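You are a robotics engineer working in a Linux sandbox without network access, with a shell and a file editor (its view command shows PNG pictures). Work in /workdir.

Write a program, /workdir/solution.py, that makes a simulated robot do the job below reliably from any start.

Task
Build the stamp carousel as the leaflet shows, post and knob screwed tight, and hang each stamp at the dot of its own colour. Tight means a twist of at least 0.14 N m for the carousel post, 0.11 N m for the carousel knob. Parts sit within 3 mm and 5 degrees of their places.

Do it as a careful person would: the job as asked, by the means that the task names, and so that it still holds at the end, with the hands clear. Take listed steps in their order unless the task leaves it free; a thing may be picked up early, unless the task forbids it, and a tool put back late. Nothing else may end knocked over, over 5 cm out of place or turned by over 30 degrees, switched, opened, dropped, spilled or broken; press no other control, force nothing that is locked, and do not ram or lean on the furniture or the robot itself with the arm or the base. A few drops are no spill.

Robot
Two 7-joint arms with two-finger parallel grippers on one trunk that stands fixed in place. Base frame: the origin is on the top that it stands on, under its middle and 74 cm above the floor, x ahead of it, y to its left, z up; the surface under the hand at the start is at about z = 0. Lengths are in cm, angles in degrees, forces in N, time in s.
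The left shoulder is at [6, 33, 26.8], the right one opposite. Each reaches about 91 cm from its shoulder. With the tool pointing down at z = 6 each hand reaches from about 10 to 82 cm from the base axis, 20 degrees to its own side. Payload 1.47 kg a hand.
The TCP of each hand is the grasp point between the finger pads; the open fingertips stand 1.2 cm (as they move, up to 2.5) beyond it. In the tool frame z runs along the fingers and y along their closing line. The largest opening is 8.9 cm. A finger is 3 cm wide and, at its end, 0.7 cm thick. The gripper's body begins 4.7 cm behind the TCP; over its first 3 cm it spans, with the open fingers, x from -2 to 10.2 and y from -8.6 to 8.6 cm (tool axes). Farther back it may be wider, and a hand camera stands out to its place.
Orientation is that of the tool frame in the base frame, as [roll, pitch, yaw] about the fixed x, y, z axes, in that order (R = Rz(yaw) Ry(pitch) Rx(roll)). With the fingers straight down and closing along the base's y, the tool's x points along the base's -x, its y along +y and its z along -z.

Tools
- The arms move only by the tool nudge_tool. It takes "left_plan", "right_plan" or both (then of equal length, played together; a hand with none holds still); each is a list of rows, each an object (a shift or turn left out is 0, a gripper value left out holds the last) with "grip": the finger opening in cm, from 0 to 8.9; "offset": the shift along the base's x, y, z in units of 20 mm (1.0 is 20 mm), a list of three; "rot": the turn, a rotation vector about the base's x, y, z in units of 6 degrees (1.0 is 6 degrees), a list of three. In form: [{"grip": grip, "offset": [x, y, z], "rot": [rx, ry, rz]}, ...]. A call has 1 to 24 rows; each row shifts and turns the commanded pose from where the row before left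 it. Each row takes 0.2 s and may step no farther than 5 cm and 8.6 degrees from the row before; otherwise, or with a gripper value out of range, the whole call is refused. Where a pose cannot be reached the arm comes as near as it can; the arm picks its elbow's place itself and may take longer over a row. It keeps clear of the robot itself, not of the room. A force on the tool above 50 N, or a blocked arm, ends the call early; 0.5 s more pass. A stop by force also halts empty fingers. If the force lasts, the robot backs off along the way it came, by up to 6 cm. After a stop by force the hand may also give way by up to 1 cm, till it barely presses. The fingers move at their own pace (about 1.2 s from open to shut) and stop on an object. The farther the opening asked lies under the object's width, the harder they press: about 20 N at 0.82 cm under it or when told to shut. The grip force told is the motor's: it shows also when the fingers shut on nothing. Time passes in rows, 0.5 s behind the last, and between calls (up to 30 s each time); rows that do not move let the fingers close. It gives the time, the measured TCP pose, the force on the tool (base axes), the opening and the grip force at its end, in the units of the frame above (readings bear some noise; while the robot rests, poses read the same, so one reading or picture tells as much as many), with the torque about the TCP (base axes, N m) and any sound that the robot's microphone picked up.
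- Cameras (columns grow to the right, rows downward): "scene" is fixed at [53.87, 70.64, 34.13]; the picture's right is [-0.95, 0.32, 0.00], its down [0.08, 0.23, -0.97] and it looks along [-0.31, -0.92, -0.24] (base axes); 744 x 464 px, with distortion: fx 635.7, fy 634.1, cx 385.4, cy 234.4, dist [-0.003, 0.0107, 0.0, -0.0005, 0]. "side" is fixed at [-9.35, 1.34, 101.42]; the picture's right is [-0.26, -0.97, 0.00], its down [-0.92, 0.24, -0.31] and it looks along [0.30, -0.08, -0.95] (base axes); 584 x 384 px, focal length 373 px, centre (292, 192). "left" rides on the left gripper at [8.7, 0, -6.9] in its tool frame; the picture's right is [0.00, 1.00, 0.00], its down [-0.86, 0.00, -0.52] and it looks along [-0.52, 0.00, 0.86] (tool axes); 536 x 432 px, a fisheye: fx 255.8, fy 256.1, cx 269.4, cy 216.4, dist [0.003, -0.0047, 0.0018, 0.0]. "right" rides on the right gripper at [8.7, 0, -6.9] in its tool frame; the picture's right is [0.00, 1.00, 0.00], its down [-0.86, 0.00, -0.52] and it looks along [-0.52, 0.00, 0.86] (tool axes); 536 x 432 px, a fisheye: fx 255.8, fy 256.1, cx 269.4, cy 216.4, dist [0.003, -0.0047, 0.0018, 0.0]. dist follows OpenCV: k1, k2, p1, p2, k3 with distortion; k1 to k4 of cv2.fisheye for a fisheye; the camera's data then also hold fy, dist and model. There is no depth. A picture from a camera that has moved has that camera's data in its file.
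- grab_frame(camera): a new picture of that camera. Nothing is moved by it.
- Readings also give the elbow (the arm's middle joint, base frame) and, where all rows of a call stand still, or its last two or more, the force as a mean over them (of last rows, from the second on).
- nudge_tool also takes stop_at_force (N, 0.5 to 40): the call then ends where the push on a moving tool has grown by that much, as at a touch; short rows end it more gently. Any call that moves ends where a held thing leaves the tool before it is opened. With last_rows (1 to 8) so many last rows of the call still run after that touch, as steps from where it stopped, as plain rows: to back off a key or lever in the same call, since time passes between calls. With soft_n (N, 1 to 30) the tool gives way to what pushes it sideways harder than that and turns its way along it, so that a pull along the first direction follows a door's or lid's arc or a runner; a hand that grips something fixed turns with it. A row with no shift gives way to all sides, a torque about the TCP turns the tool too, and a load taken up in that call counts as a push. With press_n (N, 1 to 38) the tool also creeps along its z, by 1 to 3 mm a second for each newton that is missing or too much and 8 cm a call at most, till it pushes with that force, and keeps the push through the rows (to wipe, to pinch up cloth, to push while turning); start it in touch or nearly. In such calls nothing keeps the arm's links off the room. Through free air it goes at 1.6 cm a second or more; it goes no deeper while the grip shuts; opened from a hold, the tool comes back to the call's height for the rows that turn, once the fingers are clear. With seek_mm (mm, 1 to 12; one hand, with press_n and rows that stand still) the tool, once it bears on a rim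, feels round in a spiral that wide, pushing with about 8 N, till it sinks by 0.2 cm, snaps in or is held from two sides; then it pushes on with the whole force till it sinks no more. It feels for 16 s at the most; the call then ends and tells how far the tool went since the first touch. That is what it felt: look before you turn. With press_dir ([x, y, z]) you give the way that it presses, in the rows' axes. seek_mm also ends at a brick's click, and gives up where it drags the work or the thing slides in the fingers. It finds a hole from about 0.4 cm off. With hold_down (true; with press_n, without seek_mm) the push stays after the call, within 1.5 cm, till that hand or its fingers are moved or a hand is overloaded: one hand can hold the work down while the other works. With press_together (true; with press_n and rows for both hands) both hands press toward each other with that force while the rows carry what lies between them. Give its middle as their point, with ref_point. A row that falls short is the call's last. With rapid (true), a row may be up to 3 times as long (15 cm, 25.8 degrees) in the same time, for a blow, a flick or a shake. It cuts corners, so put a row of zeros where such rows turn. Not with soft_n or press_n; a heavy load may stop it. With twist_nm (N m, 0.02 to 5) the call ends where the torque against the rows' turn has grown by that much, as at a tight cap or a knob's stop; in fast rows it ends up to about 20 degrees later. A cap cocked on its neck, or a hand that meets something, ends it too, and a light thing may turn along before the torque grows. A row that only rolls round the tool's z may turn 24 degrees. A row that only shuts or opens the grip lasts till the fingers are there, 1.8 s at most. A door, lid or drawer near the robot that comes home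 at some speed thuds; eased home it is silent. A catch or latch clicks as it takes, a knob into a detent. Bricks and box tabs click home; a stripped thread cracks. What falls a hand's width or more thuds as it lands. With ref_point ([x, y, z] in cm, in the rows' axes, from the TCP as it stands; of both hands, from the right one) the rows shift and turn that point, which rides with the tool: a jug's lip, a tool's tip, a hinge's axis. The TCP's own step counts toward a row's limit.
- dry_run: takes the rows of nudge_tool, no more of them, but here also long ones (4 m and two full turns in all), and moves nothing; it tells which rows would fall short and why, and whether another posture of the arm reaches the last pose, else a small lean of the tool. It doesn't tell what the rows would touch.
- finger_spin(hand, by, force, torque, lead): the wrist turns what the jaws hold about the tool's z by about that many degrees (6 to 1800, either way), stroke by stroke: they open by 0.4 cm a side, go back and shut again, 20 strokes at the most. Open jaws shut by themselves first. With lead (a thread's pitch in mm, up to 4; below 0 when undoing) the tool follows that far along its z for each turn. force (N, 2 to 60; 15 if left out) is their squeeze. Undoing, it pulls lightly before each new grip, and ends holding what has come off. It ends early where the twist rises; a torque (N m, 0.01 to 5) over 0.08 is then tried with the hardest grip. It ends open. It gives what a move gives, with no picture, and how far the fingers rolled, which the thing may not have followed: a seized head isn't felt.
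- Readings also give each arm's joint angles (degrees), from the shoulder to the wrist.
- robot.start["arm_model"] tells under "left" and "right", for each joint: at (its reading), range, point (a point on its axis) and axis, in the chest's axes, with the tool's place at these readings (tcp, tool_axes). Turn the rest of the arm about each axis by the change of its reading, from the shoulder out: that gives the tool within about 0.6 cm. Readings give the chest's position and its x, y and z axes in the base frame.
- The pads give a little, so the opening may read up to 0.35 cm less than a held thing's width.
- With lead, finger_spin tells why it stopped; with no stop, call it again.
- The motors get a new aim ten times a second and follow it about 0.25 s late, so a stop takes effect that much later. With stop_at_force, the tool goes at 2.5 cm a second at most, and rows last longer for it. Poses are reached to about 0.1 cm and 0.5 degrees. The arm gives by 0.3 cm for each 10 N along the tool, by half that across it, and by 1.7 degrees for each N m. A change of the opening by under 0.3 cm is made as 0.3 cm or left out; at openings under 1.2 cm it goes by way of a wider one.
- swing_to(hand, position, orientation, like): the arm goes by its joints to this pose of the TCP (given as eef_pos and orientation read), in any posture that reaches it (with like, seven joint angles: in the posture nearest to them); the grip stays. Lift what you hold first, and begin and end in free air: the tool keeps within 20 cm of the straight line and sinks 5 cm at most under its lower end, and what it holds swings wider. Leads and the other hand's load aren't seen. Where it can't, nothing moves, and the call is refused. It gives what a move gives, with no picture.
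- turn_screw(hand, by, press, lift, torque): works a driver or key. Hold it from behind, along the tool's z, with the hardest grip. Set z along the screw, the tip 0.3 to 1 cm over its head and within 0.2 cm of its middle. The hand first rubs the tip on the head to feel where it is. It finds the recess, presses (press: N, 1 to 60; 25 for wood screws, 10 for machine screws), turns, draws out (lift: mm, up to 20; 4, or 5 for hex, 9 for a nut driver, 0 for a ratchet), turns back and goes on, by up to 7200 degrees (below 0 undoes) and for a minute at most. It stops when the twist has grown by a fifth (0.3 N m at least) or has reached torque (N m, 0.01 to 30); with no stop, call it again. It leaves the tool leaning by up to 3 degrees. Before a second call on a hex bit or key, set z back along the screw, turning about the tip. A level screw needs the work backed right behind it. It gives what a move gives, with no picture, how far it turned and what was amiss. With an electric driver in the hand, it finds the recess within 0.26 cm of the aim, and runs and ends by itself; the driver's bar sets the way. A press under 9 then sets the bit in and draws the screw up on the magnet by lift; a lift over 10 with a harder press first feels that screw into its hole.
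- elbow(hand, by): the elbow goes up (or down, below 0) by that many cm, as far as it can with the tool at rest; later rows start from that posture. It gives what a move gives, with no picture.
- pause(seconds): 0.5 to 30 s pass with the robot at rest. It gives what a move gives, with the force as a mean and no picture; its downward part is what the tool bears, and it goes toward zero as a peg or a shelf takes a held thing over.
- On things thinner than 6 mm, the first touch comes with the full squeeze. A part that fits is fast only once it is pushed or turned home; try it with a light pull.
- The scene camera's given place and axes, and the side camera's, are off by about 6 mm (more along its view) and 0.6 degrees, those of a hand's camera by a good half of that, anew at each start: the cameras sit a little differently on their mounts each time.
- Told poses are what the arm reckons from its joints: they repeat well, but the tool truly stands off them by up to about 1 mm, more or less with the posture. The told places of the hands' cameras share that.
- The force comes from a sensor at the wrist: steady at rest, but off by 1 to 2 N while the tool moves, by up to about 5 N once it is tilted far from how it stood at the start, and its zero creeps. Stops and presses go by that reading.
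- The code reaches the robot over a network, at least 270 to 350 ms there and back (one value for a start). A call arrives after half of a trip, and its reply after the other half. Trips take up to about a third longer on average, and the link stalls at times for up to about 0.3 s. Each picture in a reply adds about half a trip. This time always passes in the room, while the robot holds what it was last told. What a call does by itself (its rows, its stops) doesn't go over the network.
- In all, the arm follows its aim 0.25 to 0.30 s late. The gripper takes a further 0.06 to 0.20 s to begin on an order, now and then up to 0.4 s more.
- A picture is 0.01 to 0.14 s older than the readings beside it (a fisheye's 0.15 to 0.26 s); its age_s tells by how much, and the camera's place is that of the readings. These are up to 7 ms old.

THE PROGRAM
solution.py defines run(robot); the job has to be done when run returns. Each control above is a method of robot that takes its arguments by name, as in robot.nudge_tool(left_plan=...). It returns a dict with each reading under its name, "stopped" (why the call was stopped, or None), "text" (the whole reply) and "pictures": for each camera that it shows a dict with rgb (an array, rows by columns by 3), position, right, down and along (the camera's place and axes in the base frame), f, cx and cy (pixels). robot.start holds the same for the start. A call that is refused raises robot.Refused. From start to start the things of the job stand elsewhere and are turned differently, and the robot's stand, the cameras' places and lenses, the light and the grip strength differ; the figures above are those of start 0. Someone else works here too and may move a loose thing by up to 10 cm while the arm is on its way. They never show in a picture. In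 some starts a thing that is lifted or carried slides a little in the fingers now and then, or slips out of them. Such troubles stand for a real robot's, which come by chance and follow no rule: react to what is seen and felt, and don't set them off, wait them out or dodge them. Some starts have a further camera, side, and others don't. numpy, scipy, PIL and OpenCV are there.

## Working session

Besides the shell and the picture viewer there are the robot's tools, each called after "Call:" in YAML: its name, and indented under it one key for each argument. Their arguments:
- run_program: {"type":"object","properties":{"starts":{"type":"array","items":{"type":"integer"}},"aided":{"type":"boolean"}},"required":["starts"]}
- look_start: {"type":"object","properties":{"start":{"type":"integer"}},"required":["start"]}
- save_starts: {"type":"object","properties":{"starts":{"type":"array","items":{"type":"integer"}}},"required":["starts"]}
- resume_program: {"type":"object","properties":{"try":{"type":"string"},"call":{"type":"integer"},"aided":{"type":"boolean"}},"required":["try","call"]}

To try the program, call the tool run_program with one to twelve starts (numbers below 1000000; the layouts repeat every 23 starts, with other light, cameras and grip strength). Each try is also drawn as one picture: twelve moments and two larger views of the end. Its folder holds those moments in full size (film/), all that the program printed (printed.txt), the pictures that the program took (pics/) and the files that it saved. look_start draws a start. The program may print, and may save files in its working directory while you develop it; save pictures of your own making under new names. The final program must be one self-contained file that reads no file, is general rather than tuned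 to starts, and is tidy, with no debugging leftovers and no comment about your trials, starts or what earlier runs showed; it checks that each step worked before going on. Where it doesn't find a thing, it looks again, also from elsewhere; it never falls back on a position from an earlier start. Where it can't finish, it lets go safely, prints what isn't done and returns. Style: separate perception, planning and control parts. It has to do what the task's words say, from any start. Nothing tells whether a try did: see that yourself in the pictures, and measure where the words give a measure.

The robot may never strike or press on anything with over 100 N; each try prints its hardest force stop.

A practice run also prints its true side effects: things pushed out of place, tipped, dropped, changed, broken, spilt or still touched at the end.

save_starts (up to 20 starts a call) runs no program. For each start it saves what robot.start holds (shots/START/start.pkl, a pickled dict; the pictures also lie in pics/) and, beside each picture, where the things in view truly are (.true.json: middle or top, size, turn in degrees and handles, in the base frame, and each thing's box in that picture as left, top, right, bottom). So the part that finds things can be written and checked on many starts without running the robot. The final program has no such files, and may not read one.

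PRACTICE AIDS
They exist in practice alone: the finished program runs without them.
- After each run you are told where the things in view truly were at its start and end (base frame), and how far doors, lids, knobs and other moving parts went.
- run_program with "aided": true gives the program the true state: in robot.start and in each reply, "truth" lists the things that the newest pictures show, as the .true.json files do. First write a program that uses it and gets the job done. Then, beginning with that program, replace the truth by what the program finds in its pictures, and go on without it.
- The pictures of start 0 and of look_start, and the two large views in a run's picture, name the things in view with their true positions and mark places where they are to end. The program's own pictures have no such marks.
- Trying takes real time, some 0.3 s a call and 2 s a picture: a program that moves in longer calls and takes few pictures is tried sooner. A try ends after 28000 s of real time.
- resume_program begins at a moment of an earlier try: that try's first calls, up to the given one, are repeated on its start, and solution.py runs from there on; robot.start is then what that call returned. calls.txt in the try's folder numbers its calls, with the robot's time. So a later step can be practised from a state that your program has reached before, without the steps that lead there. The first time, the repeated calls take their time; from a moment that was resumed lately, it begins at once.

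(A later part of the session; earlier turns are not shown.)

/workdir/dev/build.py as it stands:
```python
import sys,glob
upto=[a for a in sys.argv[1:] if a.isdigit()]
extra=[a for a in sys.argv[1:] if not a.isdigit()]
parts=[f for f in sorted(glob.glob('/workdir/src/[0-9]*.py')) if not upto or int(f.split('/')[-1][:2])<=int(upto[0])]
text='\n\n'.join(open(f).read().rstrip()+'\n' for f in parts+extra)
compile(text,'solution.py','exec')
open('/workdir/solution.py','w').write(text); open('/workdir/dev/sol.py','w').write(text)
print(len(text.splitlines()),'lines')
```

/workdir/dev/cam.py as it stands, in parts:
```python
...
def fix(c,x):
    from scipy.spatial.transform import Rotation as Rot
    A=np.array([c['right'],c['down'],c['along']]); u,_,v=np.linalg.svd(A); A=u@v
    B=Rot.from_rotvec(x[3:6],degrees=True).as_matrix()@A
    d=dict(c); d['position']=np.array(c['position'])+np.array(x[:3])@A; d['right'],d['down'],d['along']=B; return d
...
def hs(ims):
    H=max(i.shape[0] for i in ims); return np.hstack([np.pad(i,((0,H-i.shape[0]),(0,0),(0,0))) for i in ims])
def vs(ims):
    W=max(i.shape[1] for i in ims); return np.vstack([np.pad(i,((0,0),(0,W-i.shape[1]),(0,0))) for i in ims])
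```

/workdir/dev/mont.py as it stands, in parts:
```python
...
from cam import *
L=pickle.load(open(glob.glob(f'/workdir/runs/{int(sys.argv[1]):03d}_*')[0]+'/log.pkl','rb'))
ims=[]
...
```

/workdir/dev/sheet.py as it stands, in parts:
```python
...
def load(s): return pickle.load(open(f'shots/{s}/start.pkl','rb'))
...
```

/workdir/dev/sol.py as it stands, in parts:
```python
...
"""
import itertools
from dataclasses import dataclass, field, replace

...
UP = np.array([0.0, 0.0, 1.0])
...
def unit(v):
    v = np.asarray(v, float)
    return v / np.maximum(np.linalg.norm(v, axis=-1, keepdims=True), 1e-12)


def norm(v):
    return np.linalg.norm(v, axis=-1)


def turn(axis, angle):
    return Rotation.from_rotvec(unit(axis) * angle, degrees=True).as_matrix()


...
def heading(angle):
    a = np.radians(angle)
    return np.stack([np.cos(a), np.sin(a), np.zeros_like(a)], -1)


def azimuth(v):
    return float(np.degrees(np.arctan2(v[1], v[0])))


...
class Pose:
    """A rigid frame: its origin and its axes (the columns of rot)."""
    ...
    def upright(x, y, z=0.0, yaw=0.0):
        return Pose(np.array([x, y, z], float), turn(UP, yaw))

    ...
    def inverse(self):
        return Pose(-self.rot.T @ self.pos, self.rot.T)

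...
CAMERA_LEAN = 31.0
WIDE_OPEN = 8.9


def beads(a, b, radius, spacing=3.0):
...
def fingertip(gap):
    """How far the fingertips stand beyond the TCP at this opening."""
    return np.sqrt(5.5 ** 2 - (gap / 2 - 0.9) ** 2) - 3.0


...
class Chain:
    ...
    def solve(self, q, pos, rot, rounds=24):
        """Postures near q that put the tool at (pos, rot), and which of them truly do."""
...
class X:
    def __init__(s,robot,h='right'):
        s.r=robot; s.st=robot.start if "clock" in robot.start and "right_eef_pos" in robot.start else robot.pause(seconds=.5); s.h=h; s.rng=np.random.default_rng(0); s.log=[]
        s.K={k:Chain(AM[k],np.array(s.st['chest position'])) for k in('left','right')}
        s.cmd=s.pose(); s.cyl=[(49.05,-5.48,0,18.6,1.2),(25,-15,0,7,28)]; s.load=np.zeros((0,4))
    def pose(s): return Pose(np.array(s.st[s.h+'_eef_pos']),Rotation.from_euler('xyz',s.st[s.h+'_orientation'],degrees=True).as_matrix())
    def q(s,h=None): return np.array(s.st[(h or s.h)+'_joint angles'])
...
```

View /workdir/v/a.png

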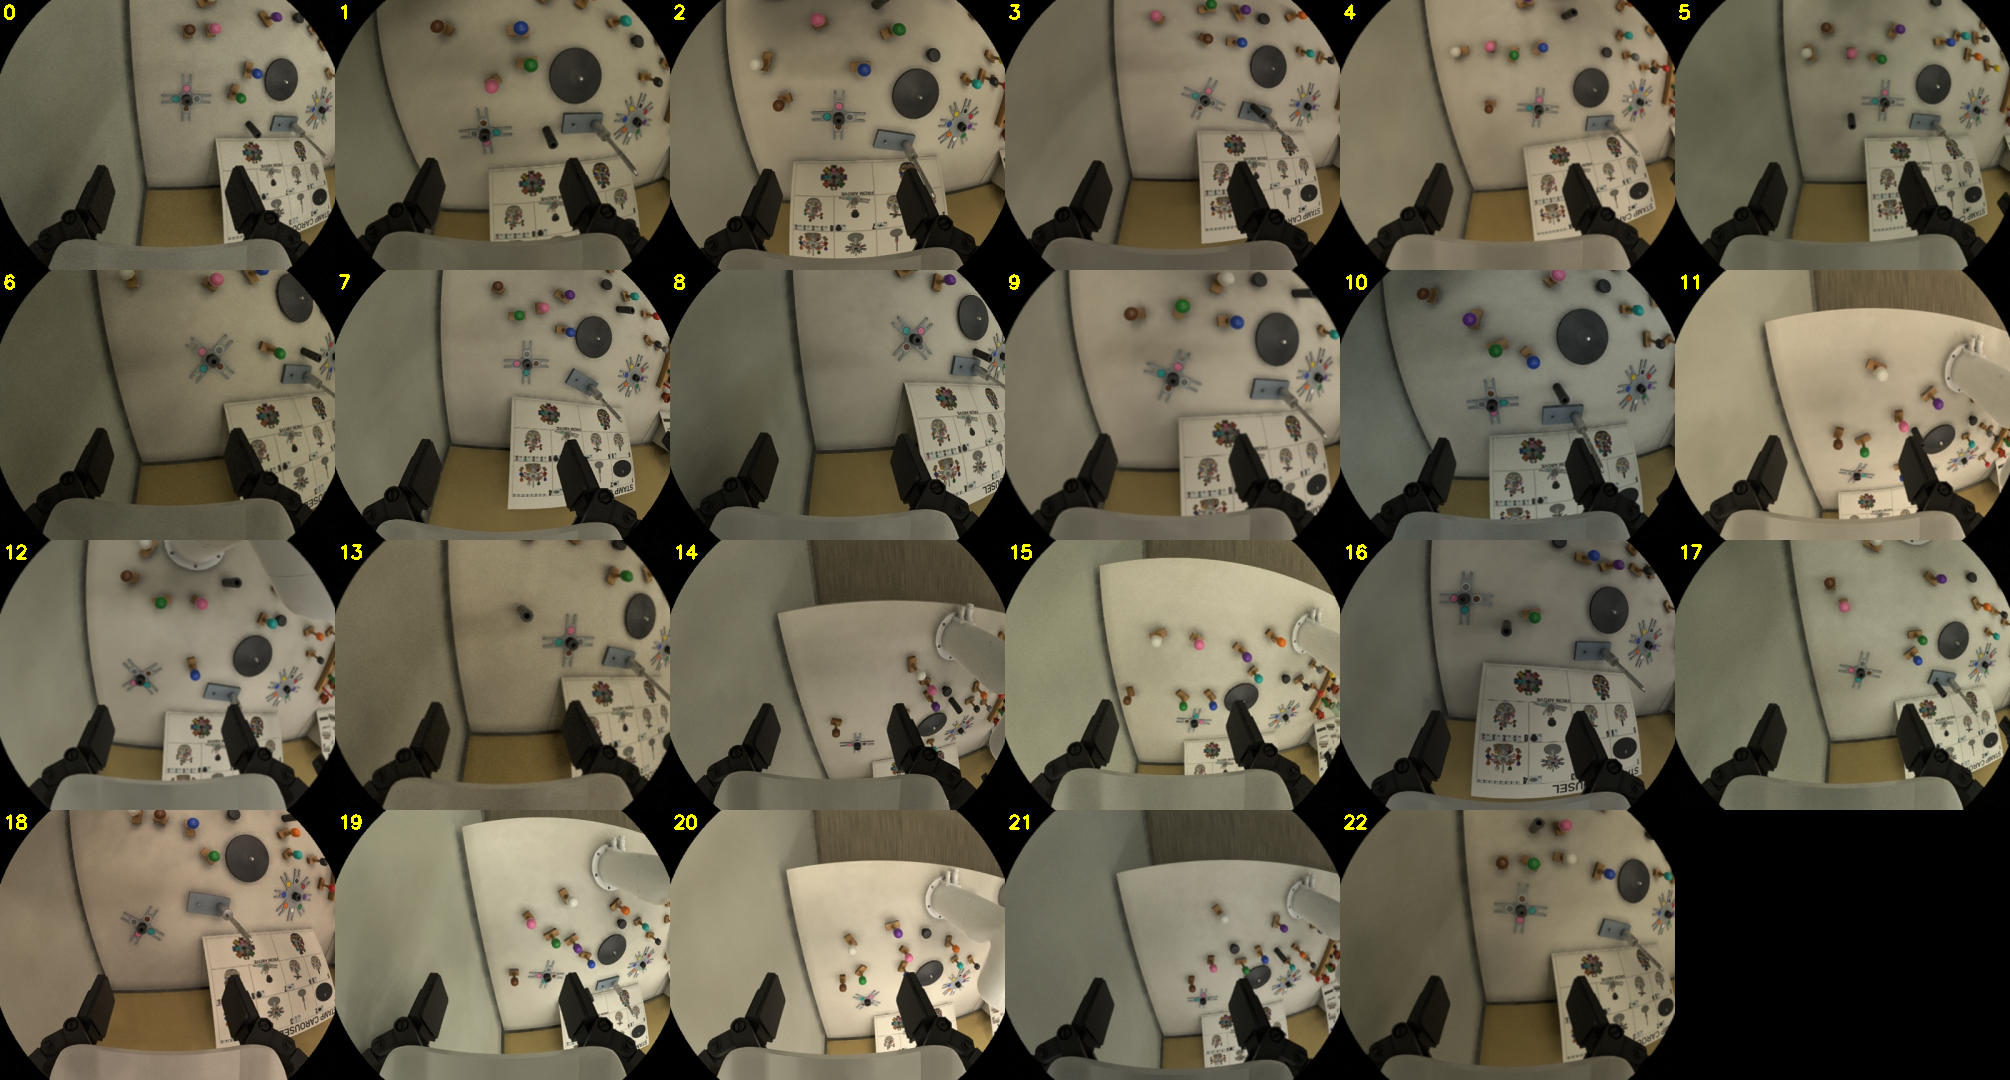

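```bash
cd /workdir && cat > src/08_solids.py <<'E'
# =============================================================================
# Shapes
# =============================================================================

EDGE_SPACING = 0.25


class Solid:
    """A piece of a part that can be drawn in outline and can hide what lies behind it."""
    low = high = np.zeros(3)

    def contains(self, points):
        return np.zeros(points.shape[:-1], bool)

    def hides(self, points, eye):
        ray = eye - points + 1e-9
        a, b = (self.low - points) / ray, (self.high - points) / ray
        enter, leave = np.minimum(a, b).max(1).clip(0), np.maximum(a, b).min(1).clip(None, 1)
        hit = enter < leave
        if hit.any():
            t = enter[hit, None] + (leave - enter)[hit, None] * np.linspace(0.03, 0.97, 14)
            hit[hit] = self.contains(points[hit, None] + t[..., None] * ray[hit, None]).any(1)
        return hit


def spaced(a, b, spacing=EDGE_SPACING):
    count = max(1, round(norm(b - a) / spacing))
    return a + (np.arange(count)[:, None] + 0.5) / count * (b - a)


def across(points, tangents, outward, eye):
    """Outward directions that are square to an edge and to the line of sight."""
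    normals = unit(np.cross(tangents, eye - points))
    return normals * np.sign((normals * outward).sum(-1, keepdims=True))


class Lathe(Solid):
    """A turned piece round the z axis, given by (radius, height) corners from the bottom up."""

    def __init__(self, *corners):
        self.profile = np.array([(0, corners[0][1]), *corners, (0, corners[-1][1])], float)
        step = np.diff(self.profile, axis=0)
        self.normals = unit(step[:, ::-1] * (1, -1))
        radius = self.profile[:, 0].max()
        self.low = np.array([-radius, -radius, corners[0][1]])
        self.high = np.array([radius, radius, corners[-1][1]])

    def contains(self, points):
        r, z = self.profile.T
        return norm(points[..., :2]) < np.interp(points[..., 2], z + 1e-6 * np.arange(len(z)), r)

    def outline(self, eye):
        away, bearing = max(norm(eye[:2]), 1e-6), azimuth(eye)
        found = []
        for a, b, (nr, nz) in zip(self.profile, self.profile[1:], self.normals):
            cosine = (nr * a[0] + nz * (a[1] - eye[2])) / (nr * away + 1e-9)
            if abs(cosine) < 1:
                for angle in np.degrees(np.arccos(cosine)) * np.array([-1, 1]):
                    out, rz = heading(bearing + angle), spaced(a, b, 1.4 * EDGE_SPACING)
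                    found.append((rz[:, :1] * out + rz[:, 1:] * UP, np.tile(nr * out + nz * UP, (len(rz), 1))))
        for (r, z), below, above in zip(self.profile[1:], self.normals, self.normals[1:]):
            if below[0] * above[1] > below[1] * above[0]:
                out = heading(np.arange(0, 360, min(30, np.degrees(EDGE_SPACING / r))))
                points = r * out + z * UP
                faces = [n[0] * out + n[1] * UP for n in (below, above)]
                facing = [(face * (eye - points)).sum(1, keepdims=True) for face in faces]
                rim = (facing[0] * facing[1] < 0)[:, 0]
                normals = unit(faces[0] * abs(facing[1]) + faces[1] * abs(facing[0]))
                found.append((points[rim], normals[rim]))
        return tuple(np.vstack(column) for column in zip(*found))


class Prism(Solid):
    """An upright piece whose plan is a polygon, with its corners given anticlockwise."""
    GRAIN = 0.05

    def __init__(self, corners, bottom, top):
        self.corners = np.column_stack([corners, np.zeros(len(corners))])
        self.low, self.high = self.corners.min(0) + bottom * UP, self.corners.max(0) + top * UP
        cells = np.round((self.corners - self.low)[:, :2] / self.GRAIN).astype(np.int32)
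        self._plan = cv2.fillPoly(np.zeros(cells.max(0)[::-1] + 2, np.uint8), [cells], 1) > 0
        following = np.roll(self.corners, -1, 0)
        self._ways = unit(following - self.corners)
        edges = [spaced(a, b) for a, b in zip(self.corners, following)]
        self._points = np.vstack(edges)
        self._tangents = np.repeat(self._ways, [len(edge) for edge in edges], 0)

    def contains(self, points):
        cells = np.round((points - self.low)[..., :2] / self.GRAIN).astype(int)
        return self._plan[cells[..., 1], cells[..., 0]]

    def outline(self, eye):
        outward = np.cross(self._tangents, UP)
        front = (outward * (eye - self._points)).sum(1) > 0
        found = [(self._points[~front] + self.high[2] * UP, self._tangents[~front], outward[~front] + UP),
                 (self._points[front] + self.low[2] * UP, self._tangents[front], outward[front] - UP)]
        if self.high[2] - self.low[2] > 2 * EDGE_SPACING:
            found.append((self._points[front] + self.high[2] * UP, self._tangents[front], outward[front] - UP))
            sides = np.cross(self._ways, UP)
            for corner, before, after in zip(self.corners, np.roll(sides, 1, 0), sides):
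                if (before @ (eye - corner)) * (after @ (eye - corner)) < 0:
                    points = spaced(corner + self.low[2] * UP, corner + self.high[2] * UP)
                    found.append((points, points * 0 + UP, points * 0 + before + after))
        points, tangents, outward = (np.vstack(column) for column in zip(*found))
        return points, across(points, tangents, outward, eye)


class Circles(Solid):
    """Level circles on an upper face: dots and the mouths of holes."""

    def __init__(self, centres, radius):
        out = heading(np.arange(0, 360, min(30, np.degrees(EDGE_SPACING / radius))))
        self._points = np.vstack([np.add(centre, radius * out) for centre in centres]) + 0.02 * UP
        self._outward = np.tile(out, (len(centres), 1))

    def outline(self, eye):
        return self._points, across(self._points, np.cross(UP, self._outward), self._outward, eye)


def rectangle(length, width):
    return np.array([(-1, -1), (1, -1), (1, 1), (-1, 1)]) * (length / 2, width / 2)
E
cat > src/20_camera.py <<'E'
# =============================================================================
# Perception
# =============================================================================

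class Mount:
    """How a hand camera truly sits, counted from the place that the robot tells for it."""

    def __init__(self):
        self.error = Pose(np.zeros(3))


class Picture:
    """One picture of a hand camera, with colours scaled so that the bare table reads one."""
    FIELD = 61.0

    def __init__(self, data, tool, gap, mount):
        axes = np.column_stack([data["right"], data["down"], data["along"]])
        self.told = Pose(np.array(data["position"], float), Rotation.from_matrix(axes).as_matrix())
        self.tool, self.gap, self.mount = tool, gap, mount
        self.focal = np.array([data["f"], data.get("fy", data["f"])], float)
        self.centre = np.array([data["cx"], data["cy"]], float)
        self.distortion = np.r_[np.array(data.get("dist", np.zeros(4)), float)[::-1], 1.0]
        self.rgb = cv2.GaussianBlur(np.asarray(data["rgb"], np.float32), (0, 0), 0.7)
        self.size = np.array(self.rgb.shape[1::-1])
        self.rgb /= self._table_colour()

    @property
    def camera(self):
        return self.told @ self.mount.error

    def _table_colour(self):
        middle = self.rgb[20:int(0.6 * self.size[1]):4, 60:-60:4].reshape(-1, 3)
        bright = middle[middle.sum(1) >= np.percentile(middle.sum(1), 45)]
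        return np.median(bright, 0).clip(8)

    def project(self, points, camera=None):
        local = (camera or self.camera).inverse()(points)
        aside = norm(local[..., :2]) + 1e-9
        angle = np.arctan2(aside, local[..., 2])
        stretch = angle * np.polyval(self.distortion, angle ** 2) / aside
        return local[..., :2] * stretch[..., None] * self.focal + self.centre

    def covers(self, pixels, border=3):
        inside = ((pixels > border) & (pixels < self.size - 1 - border)).all(-1)
        return inside & (norm((pixels - self.centre) / self.focal) < np.radians(self.FIELD))

    def sample(self, pixels, layer=None):
        layer = self.rgb if layer is None else layer
        flat = pixels.reshape(-1, 2).astype(np.float32)
        rows = np.resize(flat, (len(flat) // 1024 + 1, 1024, 2))
        values = cv2.remap(layer, rows, None, cv2.INTER_LINEAR, borderMode=cv2.BORDER_REPLICATE)
        return values.reshape(-1, *layer.shape[2:])[:len(flat)].reshape(*pixels.shape[:-1], *layer.shape[2:])

    def shows(self, points, things=()):
        """Which points are in the picture and behind neither the hand nor one of the things."""
        eye = self.camera.pos
        seen = self.covers(self.project(points))
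        for solids, pose in [(hand_solids(self.gap), self.tool @ HAND_PLAN)] + [
                (thing.shape.solids, thing.pose) for thing in things]:
            local = pose.inverse()
            for solid in solids:
                seen[seen] = ~solid.hides(local(points[seen]), local(eye))
        return seen
E
cat > src/24_fit.py <<'E'
@dataclass(frozen=True)
class Thing:
    """A shape at a pose, and the share of its outline that pictures bore out."""
    shape: Shape
    pose: Pose
    support: float = 0.0

    def at(self, pose):
        return Thing(self.shape, pose)


class Trace:
    """The outline of a thing as one picture should show it, and the edges that lie near it."""
    FAINT = 0.035

    def __init__(self, thing, picture, others, reach):
        eye = picture.camera.pos
        points, normals = thing.shape.outline(thing.pose.inverse()(eye))
        points, normals = thing.pose(points), normals @ thing.pose.rot.T
        seen = picture.shows(points + 0.06 * normals, [thing]) & picture.shows(points, others)
        self.picture, self.points, normals = picture, points[seen], normals[seen]
        self.pixels = picture.project(self.points)
        along = unit(picture.project(self.points + 0.02 * unit(np.cross(normals, eye - self.points))) - self.pixels)
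        self.normals = along[:, ::-1] * (1, -1)
        self.reach = int(np.ceil(reach)) + 1
        steps = np.arange(-self.reach - 1, self.reach + 2)[:, None, None]
        strip = picture.sample(self.pixels[:, None, None] + steps * self.normals[:, None, None]
                               + np.array([-1.2, 0, 1.2])[:, None] * along[:, None, None])
        line = strip.mean(2)
        self.slope = norm(line[:, 2:] - line[:, :-2]) / 2
        askew = norm(strip[:, 1:-1, 2] - strip[:, 1:-1, 0]) / 2.4
        contrast = (self.slope - 0.6 * askew).clip(0) / (line[:, 1:-1].mean(2) + 0.25)
        self.strength = contrast ** 2 / (contrast ** 2 + self.FAINT ** 2)

    def shifts(self, moved, camera=None):
        """How far the outline would move across itself, in pixels."""
        return ((self.picture.project(moved, camera) - self.pixels) * self.normals).sum(-1)

    def edges(self, doubt):
        """For each point the offset of its likeliest edge, and how much that edge counts."""
        before, here, after = self.slope[:, :-2], self.slope[:, 1:-1], self.slope[:, 2:]
        offsets = (np.arange(1 - self.reach, self.reach)
                   + (0.5 * (before - after) / np.minimum(before - 2 * here + after, -1e-6)).clip(-0.5, 0.5))
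        weight = ((here >= before) & (here >= after)) * self.strength[:, 1:-1] * np.exp(-0.5 * (offsets / doubt) ** 2)
        best = (weight * np.sqrt(here)).argmax(1)[:, None]
        return tuple(np.take_along_axis(a, best, 1)[:, 0] for a in (offsets, weight))


def displaced(frame, step):
    """The motion given by a shift and a turn (six numbers) in the frame's own axes."""
    return frame @ Pose(step[:3], Rotation.from_rotvec(step[3:], degrees=True).as_matrix()) @ frame.inverse()


def sensitivity(traces, frame):
    """Pixels of outline shift for each of the six ways of displacing a thing."""
    steps = 0.01 * np.eye(6)
    return np.vstack([np.column_stack([trace.shifts(displaced(frame, step)(trace.points)) / 0.01 for step in steps])
                      for trace in traces])


def best_vote(traces, jacobian, span, rng):
    """The displacement within the span that lays most of the outline on edges."""
    count = {1: 100, 2: 900, 3: 2500}.get(np.count_nonzero(span), 4000)
    steps = rng.uniform(-1, 1, (count, 6)) * span
    steps[0] = 0
    reach = traces[0].reach
    strength = np.vstack([trace.strength * np.sqrt(trace.slope / ndimage.maximum_filter1d(trace.slope + 1e-6, 5, 1))
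                          for trace in traces])
    strength = ndimage.gaussian_filter1d(strength, 0.3 + reach / 14, 1) - 0.5 * ndimage.uniform_filter1d(strength, 9, 1)
    some = rng.permutation(len(strength))[:500]
    offsets = np.round(steps @ jacobian[some].T).astype(int).clip(-reach, reach) + reach
    return steps[strength[some, offsets].mean(1).argmax()]


def fit(thing, pictures, span, frame=None, others=()):
    """Move a thing till its outline lies on the pictures' edges.

    span tells how far it may be off along and about the three axes of the frame,
    which is the thing's own unless another is given.
    """
    rng, span = np.random.default_rng(0), np.array(span, float)
    frame, total = frame or thing.pose, np.zeros(6)
    reach = 2.0
    for share, doubt in ((0, 0), (1, 0), (0.3, 0), (0, 1.5), (0, 1.0), (0, 0.8), (0, 0.8)):
        traces = [Trace(thing, picture, others, max(reach * share, 3)) for picture in pictures]
        if sum(len(trace.points) for trace in traces) < 12:
            return Thing(thing.shape, thing.pose)
        jacobian = sensitivity(traces, frame)
        if doubt:
            offsets, weight = (np.concatenate(column) for column in zip(*(trace.edges(doubt) for trace in traces)))
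            prior = np.diag(4 / (span + 1e-6) ** 2)
            step = np.linalg.solve(jacobian.T * weight @ jacobian + prior,
                                   jacobian.T @ (weight * offsets) - prior @ total)
        elif share:
            step = best_vote(traces, jacobian, span * share, rng)
        else:
            reach = min(40.0, np.percentile(norm(jacobian * span), 90))
            continue
        motion = displaced(frame, step)
        thing, frame, total = thing.at(motion @ thing.pose), motion @ frame, total + step
    return Thing(thing.shape, thing.pose, float(weight.mean()))
E
python3 - <<'E'
import re
p='/workdir/src/12_robot.py'
s=open(p).read()
s+='''

@functools.lru_cache(maxsize=64)
def hand_solids(gap):
    """What the hand hides from its camera, as prisms in the frame HAND_PLAN."""
    tip, half = fingertip(gap), gap / 2 - 0.05
    finger = np.array([(half, tip + 0.1), (half, tip - 4.2), (half + 2.2, tip - 4.2), (half + 1.3, tip - 3.3),
                       (half + 1.2, tip - 1.2), (half + 0.85, tip + 0.1)])
    knuckle = np.array([(half + 0.2, tip - 4.0), (half + 0.2, tip - 6.0), (0.8, -5.5), (7.0, -7.0),
                        (5.7 + 0.36 * gap, -4.1 - 0.25 * gap), (half + 3.4, tip - 5.0), (half + 2.2, tip - 3.8)])
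    solids = [Prism(rectangle(11.0, 8.0) - (0, 8.5), -2.4, 2.4)]
    for corners, depth in ((finger, 1.65), (knuckle, 1.6)):
        solids += [Prism(corners * (side, 1), -depth, depth) for side in (1, -1)]
    return solids
'''
s=s.replace("WIDE_OPEN = 8.9\n","WIDE_OPEN = 8.9\nHAND_PLAN = Pose(np.zeros(3), np.roll(np.eye(3), 1, 0))\n")
open(p,'w').write(s)
p='/workdir/src/00_head.py'
s=open(p).read().replace("import itertools\n","import functools\nimport itertools\n"); open(p,'w').write(s)
E
cat > src/10_kit.py <<'E'
class Shape:
    """A part of the kit. It stands on z = 0 with its axis along z."""

    def __init__(self, name, *solids):
        self.name, self.solids = name, solids
        self.height = max(solid.high[2] for solid in solids)

    def outline(self, eye):
        return tuple(np.vstack(column) for column in zip(*(solid.outline(eye) for solid in self.solids)))
E
python3 dev/build.py
cat > dev/pv.py <<'E'
import sys; sys.path.insert(0,'/workdir/dev')
import pickle,glob
from cam import hs,vs,truth,start
from sol import *
def tool_of(st,h='right'): return Pose(np.array(st[h+'_eef_pos']),Rotation.from_euler('xyz',st[h+'_orientation'],degrees=True).as_matrix())
def mount0():
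    x=pickle.load(open('/workdir/dev/cal0.pkl','rb'))['right']; import cam
    c=dict(position=np.zeros(3),right=[1,0,0],down=[0,1,0],along=[0,0,1])
    return x
def log(n):
    import cam
    x=mount0(); out=[]
    for e in pickle.load(open(glob.glob(f'/workdir/runs/{n:03d}_*')[0]+'/log.pkl','rb')):
        if len(e)==4:
            if e[1]!='right': continue
            e=(e[0],e[2],[e[3]])
        t,st,ps=e
        if ps[0]['rgb'].shape[1]!=536: continue
        out.append((t,Picture(cam.fix(ps[0],x),tool_of(st),st['right_finger_gap'],Mount())))
    return out
def draw(pic,things,others=(),zoom=4,size=None,at=None,gain=150):
    im=np.clip(pic.rgb[...,::-1]*gain,0,255).astype(np.uint8)
    tr=[Trace(t,pic,[o for o in list(things)+list(others) if o is not t],3) for t in things]
    px=np.vstack([t.pixels for t in tr]+[np.zeros((0,2))])
    if size is None: c=pic.size/2; size=pic.size
    else: c=pic.project(np.array(at,float)) if at is not None else (px.min(0)+px.max(0))/2 if len(px) else pic.size/2
    size=np.broadcast_to(size,2); o=np.round(c-size/2)
    M=np.array([[zoom,0,-o[0]*zoom],[0,zoom,-o[1]*zoom]],float)
    im=cv2.warpAffine(im,M,tuple(int(a*zoom) for a in size),flags=cv2.INTER_CUBIC)
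    for t in tr:
        if not len(t.points): continue
        off,w=t.edges(.8)
        for p,k in zip(t.pixels,w): cv2.circle(im,tuple(int(v) for v in (p-o)*zoom*8),10 if zoom>2 else 6,(0,255,0) if k>.4 else (0,0,255),-1,cv2.LINE_AA,3)
    return im
def tune(make,p0,poses,pics,free,rounds=8,others=()):
    "make(params)->Shape; poses: list of (pose,[pics]); joint fit of params and poses"
    p=np.array(p0,float); poses=list(poses)
    for it in range(rounds):
        sh=make(p); rows=[];rhs=[];ws=[]; n=len(p); m=len(poses)
        for k,(po,ps) in enumerate(zip(poses,pics)):
            for pic in ps:
                t=Trace(Thing(sh,po),pic,others,4)
                if len(t.points)<5: continue
                off,w=t.edges(2.0 if it<3 else 1.0); J=np.zeros((len(w),n+6*m)); J[:,n+6*k:n+6*k+6]=sensitivity([t],po)
                eye=po.inverse()(pic.camera.pos); a,na=sh.outline(eye); loc=po.inverse()(t.points); ia=norm(loc[:,None]-a).argmin(1)
                for i in range(n):
                    q=p.copy(); q[i]+=.02; b,nb=make(q).outline(eye); d=norm(loc[:,None]-b)+.5*norm(na[ia][:,None]-nb); j=d.argmin(1)
                    mv=((b[j]-loc)*unit(na[ia]+nb[j])).sum(1); mv[abs(mv)>.03]=0
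                    J[:,i]=t.shifts(po(loc+mv[:,None]*na[ia]))/.02
                rows.append(J); rhs.append(off); ws.append(w)
        J=np.vstack(rows); r=np.concatenate(rhs); w=np.concatenate(ws)
        pr=np.r_[np.full(n,20.),np.tile(np.where(np.array(free)>0,.01,1e9),m)]
        d=np.linalg.solve(J.T*w@J+np.diag(pr),J.T@(w*r)); p+=d[:n]
        poses=[displaced(po,d[n+6*k:n+6*k+6])@po for k,po in enumerate(poses)]
    print('params',p.round(2),'support %.2f rms %.2f'%(w.mean(),np.sqrt((w*r*r).sum()/w.sum())),[(po.pos.round(2).tolist(),round(po.yaw,1)) for po in poses])
    return p,poses
E
python3 - <<'E'
import sys; sys.path.insert(0,'/workdir/dev')
from pv import *
L6=log(6); L12=log(12); L11=log(11); L4=log(4)
print([t for t,p in L4])
def knob(p):
    rs,zs,R,H,c=p
    return Shape('k',Lathe((rs,0),(rs,zs),(R-.1,zs),(R,zs+.1),(R,H-c),(R-c,H)))
pics=[L6[0][1],L6[1][1],L6[7][1],L12[6][1],L11[-1][1],L12[5][1]]
t=fit(Thing(knob([.8,1,1.6,2.7,.2]),Pose.upright(17.9,-10.9)),pics,(1,1,0,0,0,0)); print(t.pose.pos,t.support)
p,(po,)=tune(knob,[.8,1,1.6,2.7,.2],[t.pose],[pics],(1,1,0,0,0,0))
A=hs([draw(q,[Thing(knob(p),po)],size=80) for q in pics])
def stamp(p):
    L,W,B,zb,H,R,a,b,c,d=p
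    return Shape('s',Prism(rectangle(L,W),0.0,B),Lathe((.4,B+.4),(.4,zb)),Lathe((R-a,zb),(R,zb+b),(R,H-c),(R-.3*d,H-.35*c),(R-d,H)))
p0=[3,2,1.4,4,6.1,1.12,.3,.3,.7,.6]
pics=[L6[0][1],L6[1][1],L6[7][1],L12[6][1],L11[-1][1],L12[5][1]]
t=fit(Thing(stamp(p0),Pose.upright(19,-4.3,0,63)),pics,(.3,.3,0,0,0,3)); print(t.pose.pos,t.support)
p,(po,)=tune(stamp,p0,[t.pose],[pics],(1,1,0,0,0,1))
B=hs([draw(q,[Thing(stamp(p),po)],size=(107,130),zoom=3) for q in pics])
p0=[4,2,1.4,4.6,6.7,1.12,.3,.3,.7,.6]
pics=[L6[0][1],L6[1][1],L12[6][1],L11[-1][1],L12[5][1],L11[-2][1]]; pics2=[L12[0][1],L12[1][1],L6[8][1]]
p,(po,po2)=tune(stamp,p0,[Pose.upright(21.8,1.6,0,-119),Pose.upright(41,-28.3,0,-12)],[pics,pics2],(1,1,0,0,0,1))
C=hs([draw(q,[Thing(stamp(p),po)],size=(107,130),zoom=3) for q in pics[:4]]+[draw(q,[Thing(stamp(p),po2)],size=(107,130),zoom=3) for q in pics2[:2]])
cv2.imwrite('/workdir/v/a.png',vs([A,B,C]))
E
```

```text
723 lines
['post', 'post', 'foot', 'foot', 'knob', 'knob', 'stamp', 'cal', 'cal', 'cal', 'cal', 'cal', 'cal', 'cal', 'cal', 'cal']
[ 1.77601840e+01 -1.06586930e+01 -5.42452304e-12] 0.342622551723884
params [0.84 0.8  1.46 2.4  0.07] support 0.75 rms 0.55 [([17.64, -10.89, -0.0], -0.0)]
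[ 1.90364000e+01 -4.36411269e+00 -3.31223057e-11] 0.5024471610680911
params [2.97 1.9  1.32 3.84 6.09 1.1  0.27 0.29 0.7  0.76] support 0.65 rms 0.65 [([18.99, -4.34, 0.0], 63.2)]
params [3.96 1.91 1.29 4.55 6.64 1.12 0.14 0.53 0.73 0.68] support 0.67 rms 0.59 [([21.69, 1.58, 0.0], -119.0), ([40.94, -28.23, -0.0], -12.6)]
```

View /workdir/v/a.png

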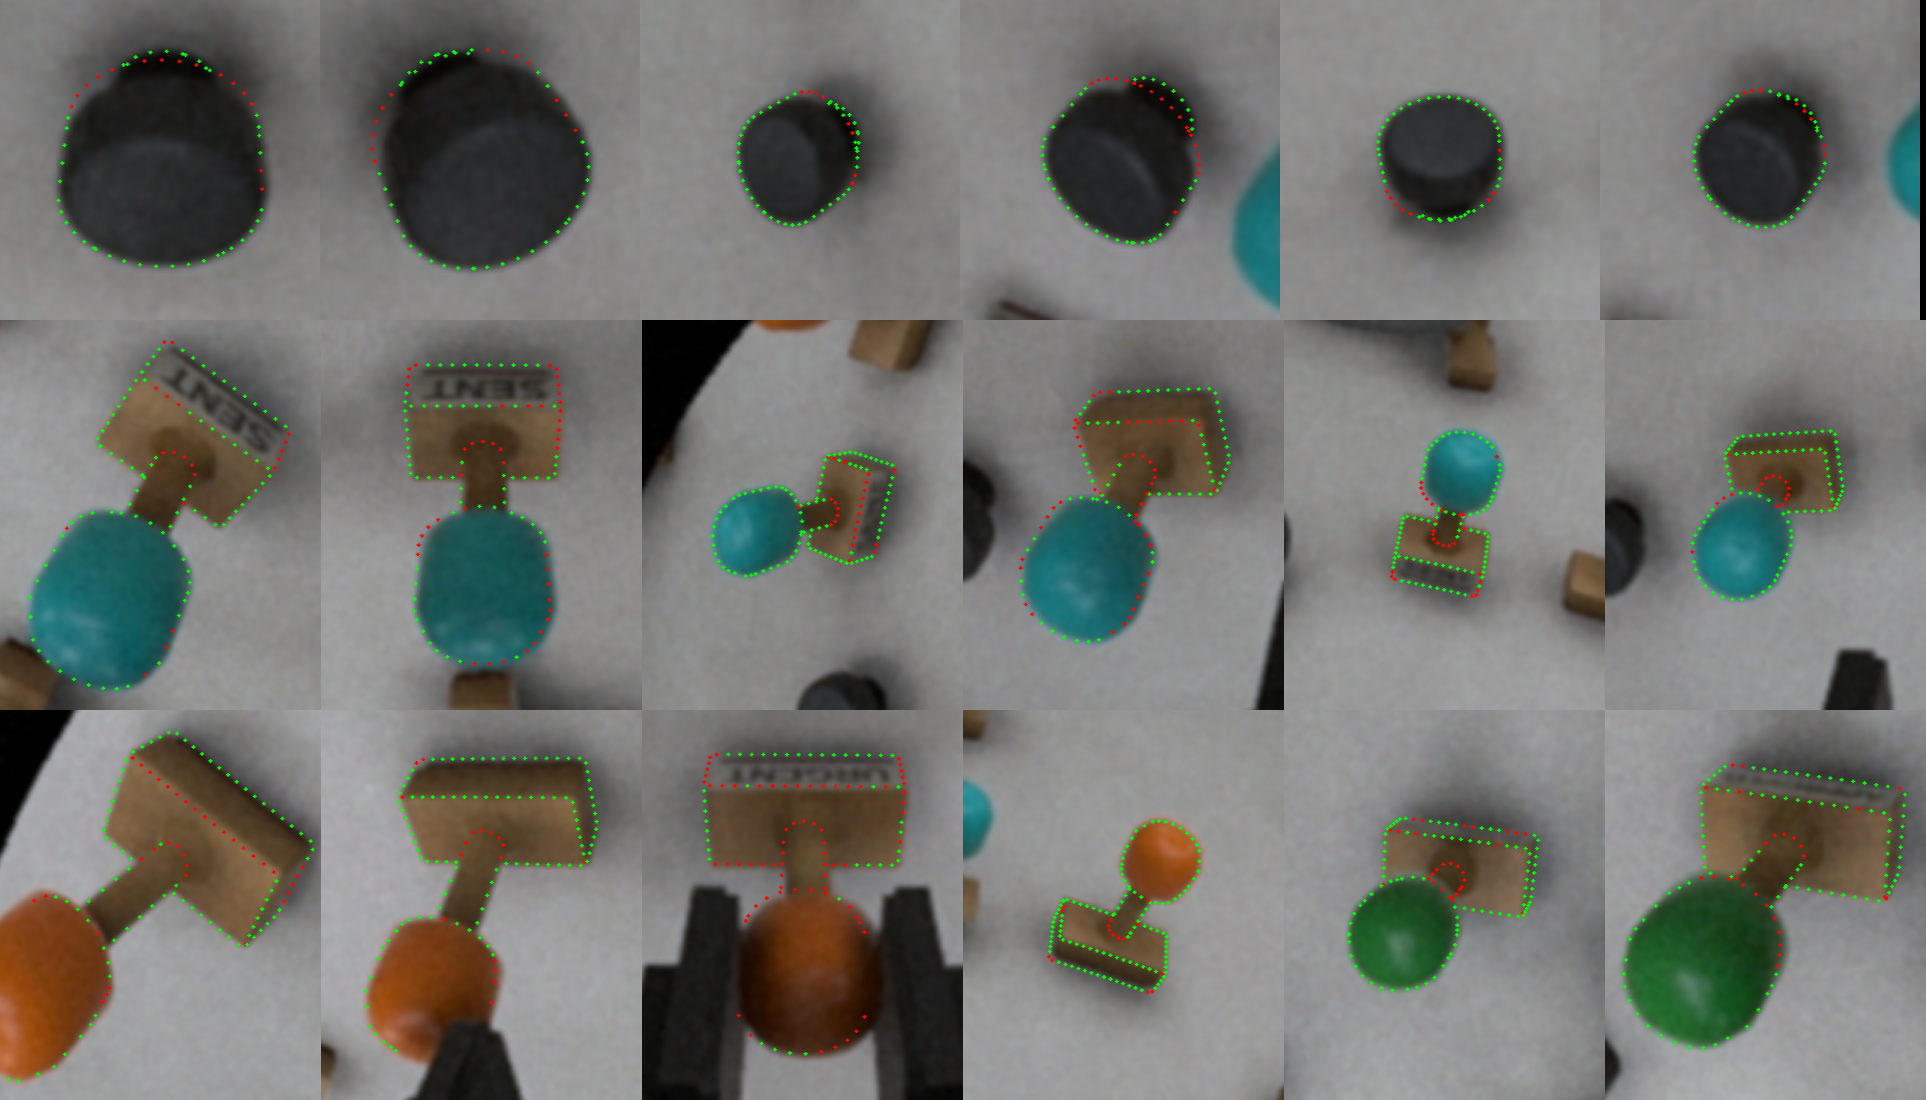

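```bash
cd /workdir && python3 - <<'E'
import sys; sys.path.insert(0,'/workdir/dev')
from pv import *
L6=log(6); L12=log(12); L11=log(11); L4=log(4); L7=log(7); L10=log(10)
def knob(p):
    rs,zs,R,H,c=p
    return Shape('k',Lathe((rs,0),(rs,zs),(R,zs),(R,H-c),(R-c,H)))
pics=[L6[0][1],L6[1][1],L6[7][1],L12[6][1],L11[-1][1],L12[5][1]]
p,(po,)=tune(knob,[.8,1.15,1.48,2.45,.15],[Pose.upright(17.65,-10.9)],[pics],(1,1,0,0,0,0))
A=hs([draw(q,[Thing(knob(p),po)],size=80) for q in pics])
def foot(p):
    R,h,r,H,rs,T=p
    return Shape('f',Lathe((R,0.05),(R,h),(r,H)),Lathe((rs,1),(rs,T-.1),(rs-.1,T)))
pics=[L6[7][1],L6[8][1],L4[2][1],L4[3][1],L6[4][1],L7[2][1]]
p,(po,)=tune(foot,[6,.8,1.5,1.8,.4,2.8],[Pose.upright(36.17,-13.66)],[pics],(1,1,0,0,0,0))
B=hs([draw(q,[Thing(foot(p),po)],size=160,zoom=2) for q in pics])
def post(p):
    R,h,r,H,rs,T=p
    return Shape('f',Lathe((R,0),(R,h-.1),(R-.1,h),(r,h),(r,H-.08),(r-.08,H),(rs,H),(rs,T-.05),(rs-.05,T)))
pics=[L6[i][1] for i in (2,3,4,5,6,7)]+[L7[0][1],L7[1][1]]
p,(po,)=tune(post,[1.2,5.6,.48,16.4,.3,17.25],[Pose.upright(49.05,-5.48,1.2)],[pics],(1,1,1,0,0,0))
C=hs([draw(q,[Thing(post(p),po)],size=(120,230),zoom=2) for q in pics])
def spacer(p):
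    R,H,r=p
    return Shape('f',Lathe((R,0),(R,H)),Circles([(0,0,H)],r))
pics=[L12[i][1] for i in (0,1,2,3,7,9)]
p,(po,)=tune(spacer,[1.05,6.2,.55],[Pose.upright(50,-21.6,0)],[pics],(1,1,0,0,0,0))
D=hs([draw(q,[Thing(spacer(p),po)],size=106,zoom=3) for q in pics])
cv2.imwrite('/workdir/v/a.png',vs([A,B,C,D]))
E
```

```text
params [0.85 1.27 1.48 2.42 0.12] support 0.86 rms 0.45 [([17.64, -10.89, 0.0], -0.0)]
params [5.94 0.94 1.5  1.8  0.35 2.81] support 0.87 rms 0.44 [([36.13, -13.65, 0.0], 0.0)]
params [ 1.22  5.89  0.48 16.39  0.3  17.36] support 0.59 rms 0.55 [([49.07, -5.54, 1.12], 0.0)]
params [1.02 6.12 0.53] support 0.87 rms 0.42 [([49.92, -21.58, 0.0], -0.0)]
```

View /workdir/v/a.png

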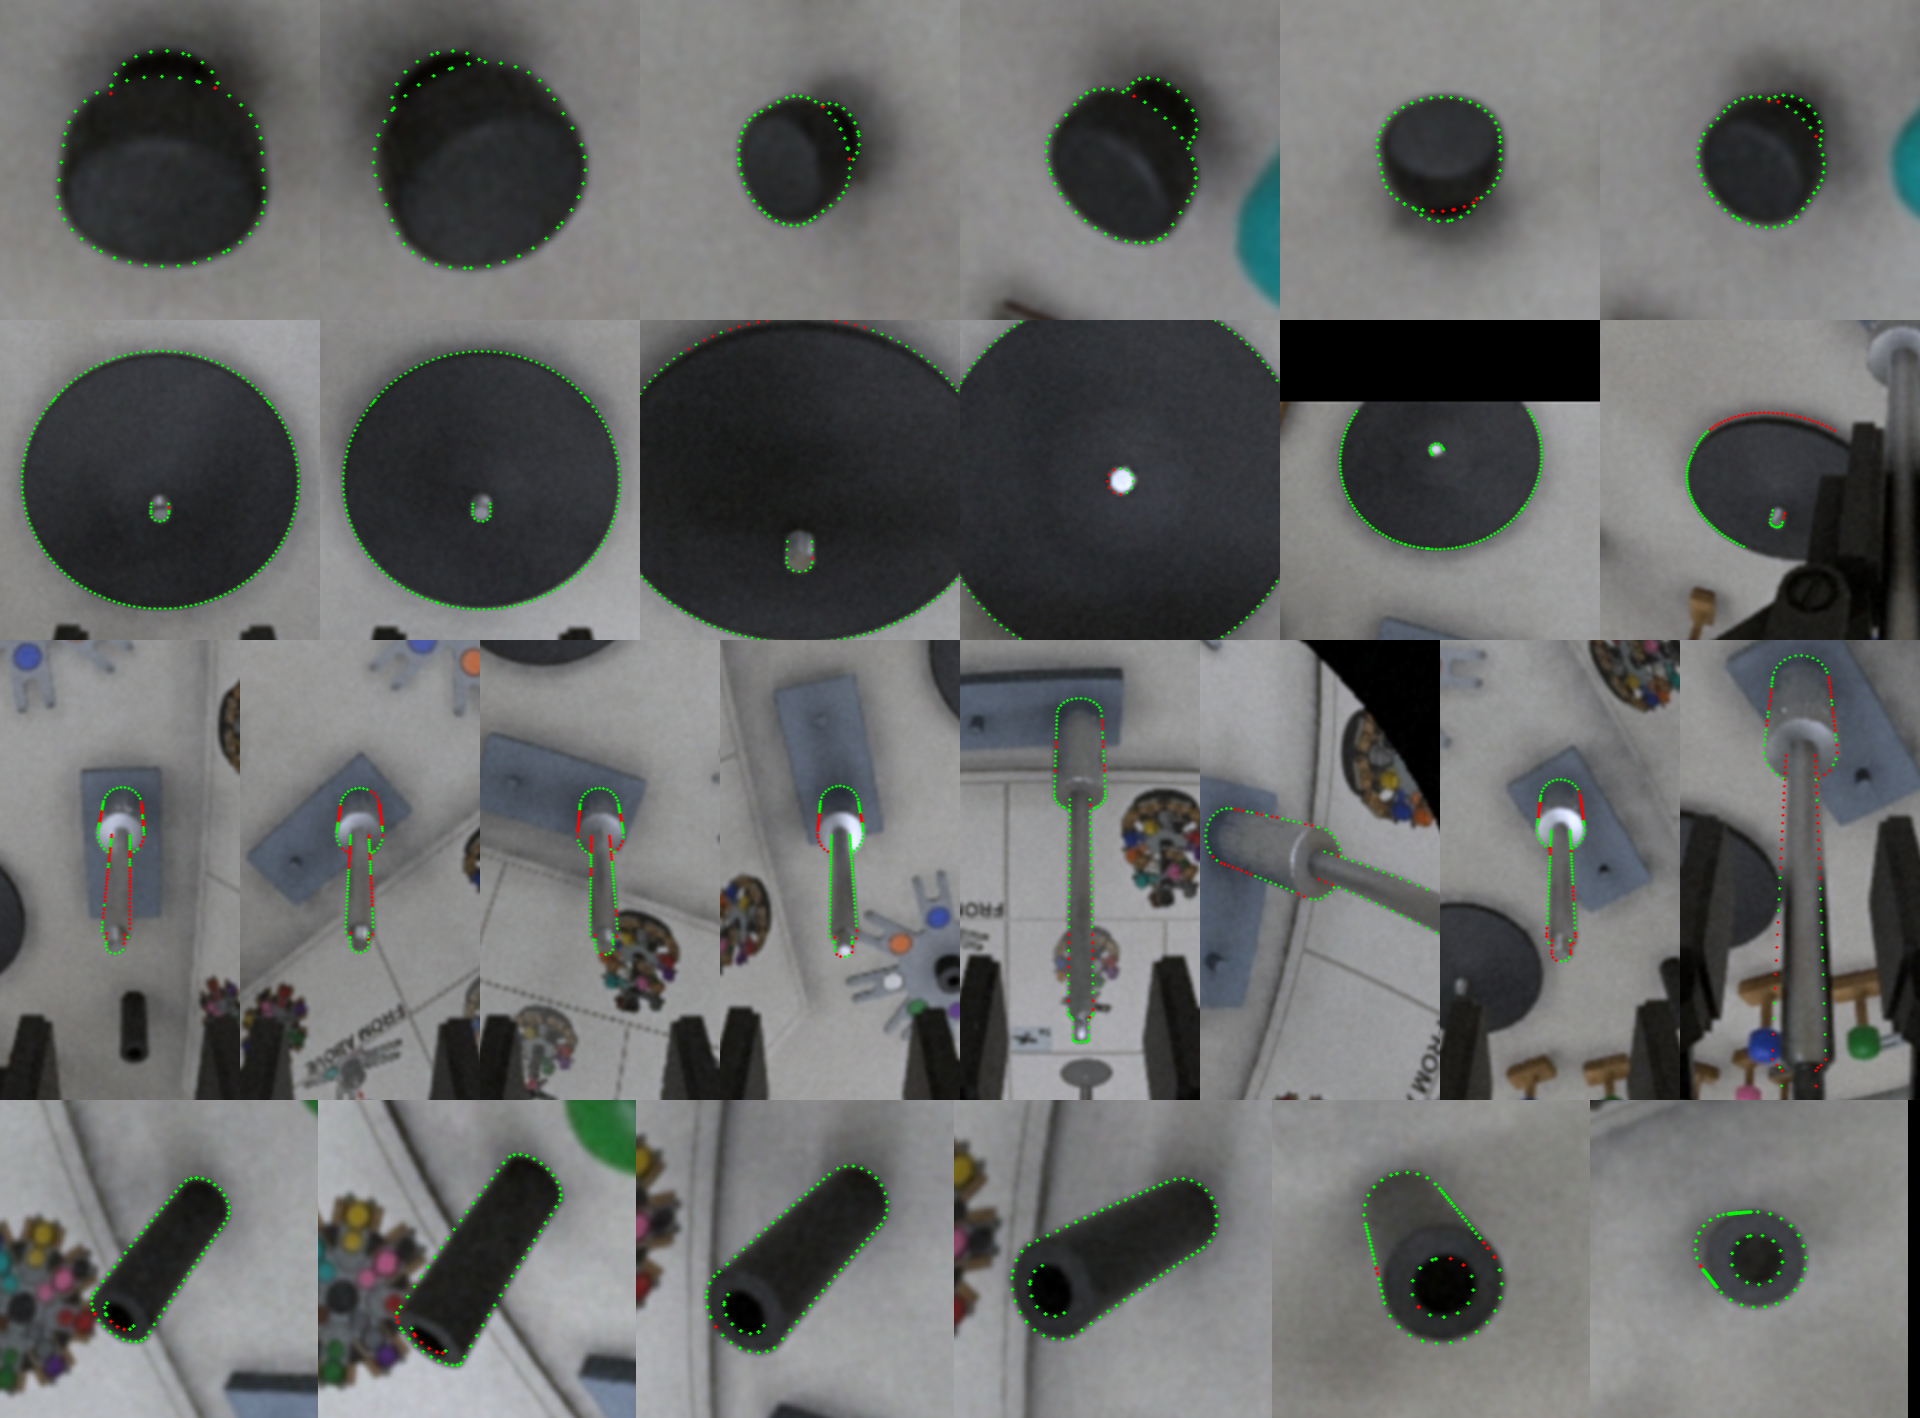

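```bash
cd /workdir && python3 - <<'E'
import sys; sys.path.insert(0,'/workdir/dev')
from pv import *
L6=log(6); L12=log(12); L11=log(11); L4=log(4); L7=log(7); L10=log(10)
def disc(n):
  def f(p):
    tip,base,core,w,sl,rd,dr,th,R,H,hole=p
    half=[(np.sqrt(core**2-w*w) ,w),(tip-.25,w),(tip,w-.2),(tip,sl+.25),(tip-.5,sl),(base+.3,sl),(base+.05,sl*.5)]
    arm=np.array([(x,-y,0) for x,y in half]+[(x,y,0) for x,y in half[::-1]]+[core*heading(180/n)])
    out=np.vstack([arm@turn(UP,a).T for a in np.arange(n)*360/n])[:,:2]
    return Shape('d',Prism(out,0,th),Lathe((R,0.1),(R,H)),Circles(heading(np.arange(n)*360/n)*rd+th*UP,dr),Circles([(0,0,H)],hole))
  return f
pics=[L11[0][1],L11[1][1]]+[L4[i][1] for i in (7,9,12,14)]
p,(po,)=tune(disc(8),[8.1,6.15,3.8,1.22,.5,4.55,.75,.25,1.2,2.2,.55],[Pose.upright(42.8,8.745,0,-82.75)],[pics],(1,1,0,0,0,1))
A=hs([draw(q,[Thing(disc(8)(p),po)],size=s,zoom=z) for q,s,z in ((pics[0],210,3),(pics[1],320,2),(pics[2],210,3))])
pics=[L12[i][1] for i in (0,1,7,8,9)]+[L6[8][1]]
p,(po,)=tune(disc(4),[6.1,4.15,2.2,1.22,.5,2.55,.75,.25,1.2,2.2,.55],[Pose.upright(43.45,-39.8,0,-89)],[pics],(1,1,0,0,0,1))
B=hs([draw(q,[Thing(disc(4)(p),po)],size=160,zoom=4) for q in (pics[0],pics[3],pics[5])])
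cv2.imwrite('/workdir/v/a.png',vs([A,B]))
E
```

```text
params [8.12 5.98 4.03 1.26 0.47 4.59 0.77 0.2  1.26 2.07 0.52] support 0.63 rms 0.50 [([42.8, 8.74, -0.0], -82.7)]
params [6.11 3.93 2.23 1.33 0.41 2.54 0.74 0.11 1.19 2.1  0.48] support 0.77 rms 0.42 [([43.39, -39.72, -0.0], -88.7)]
```

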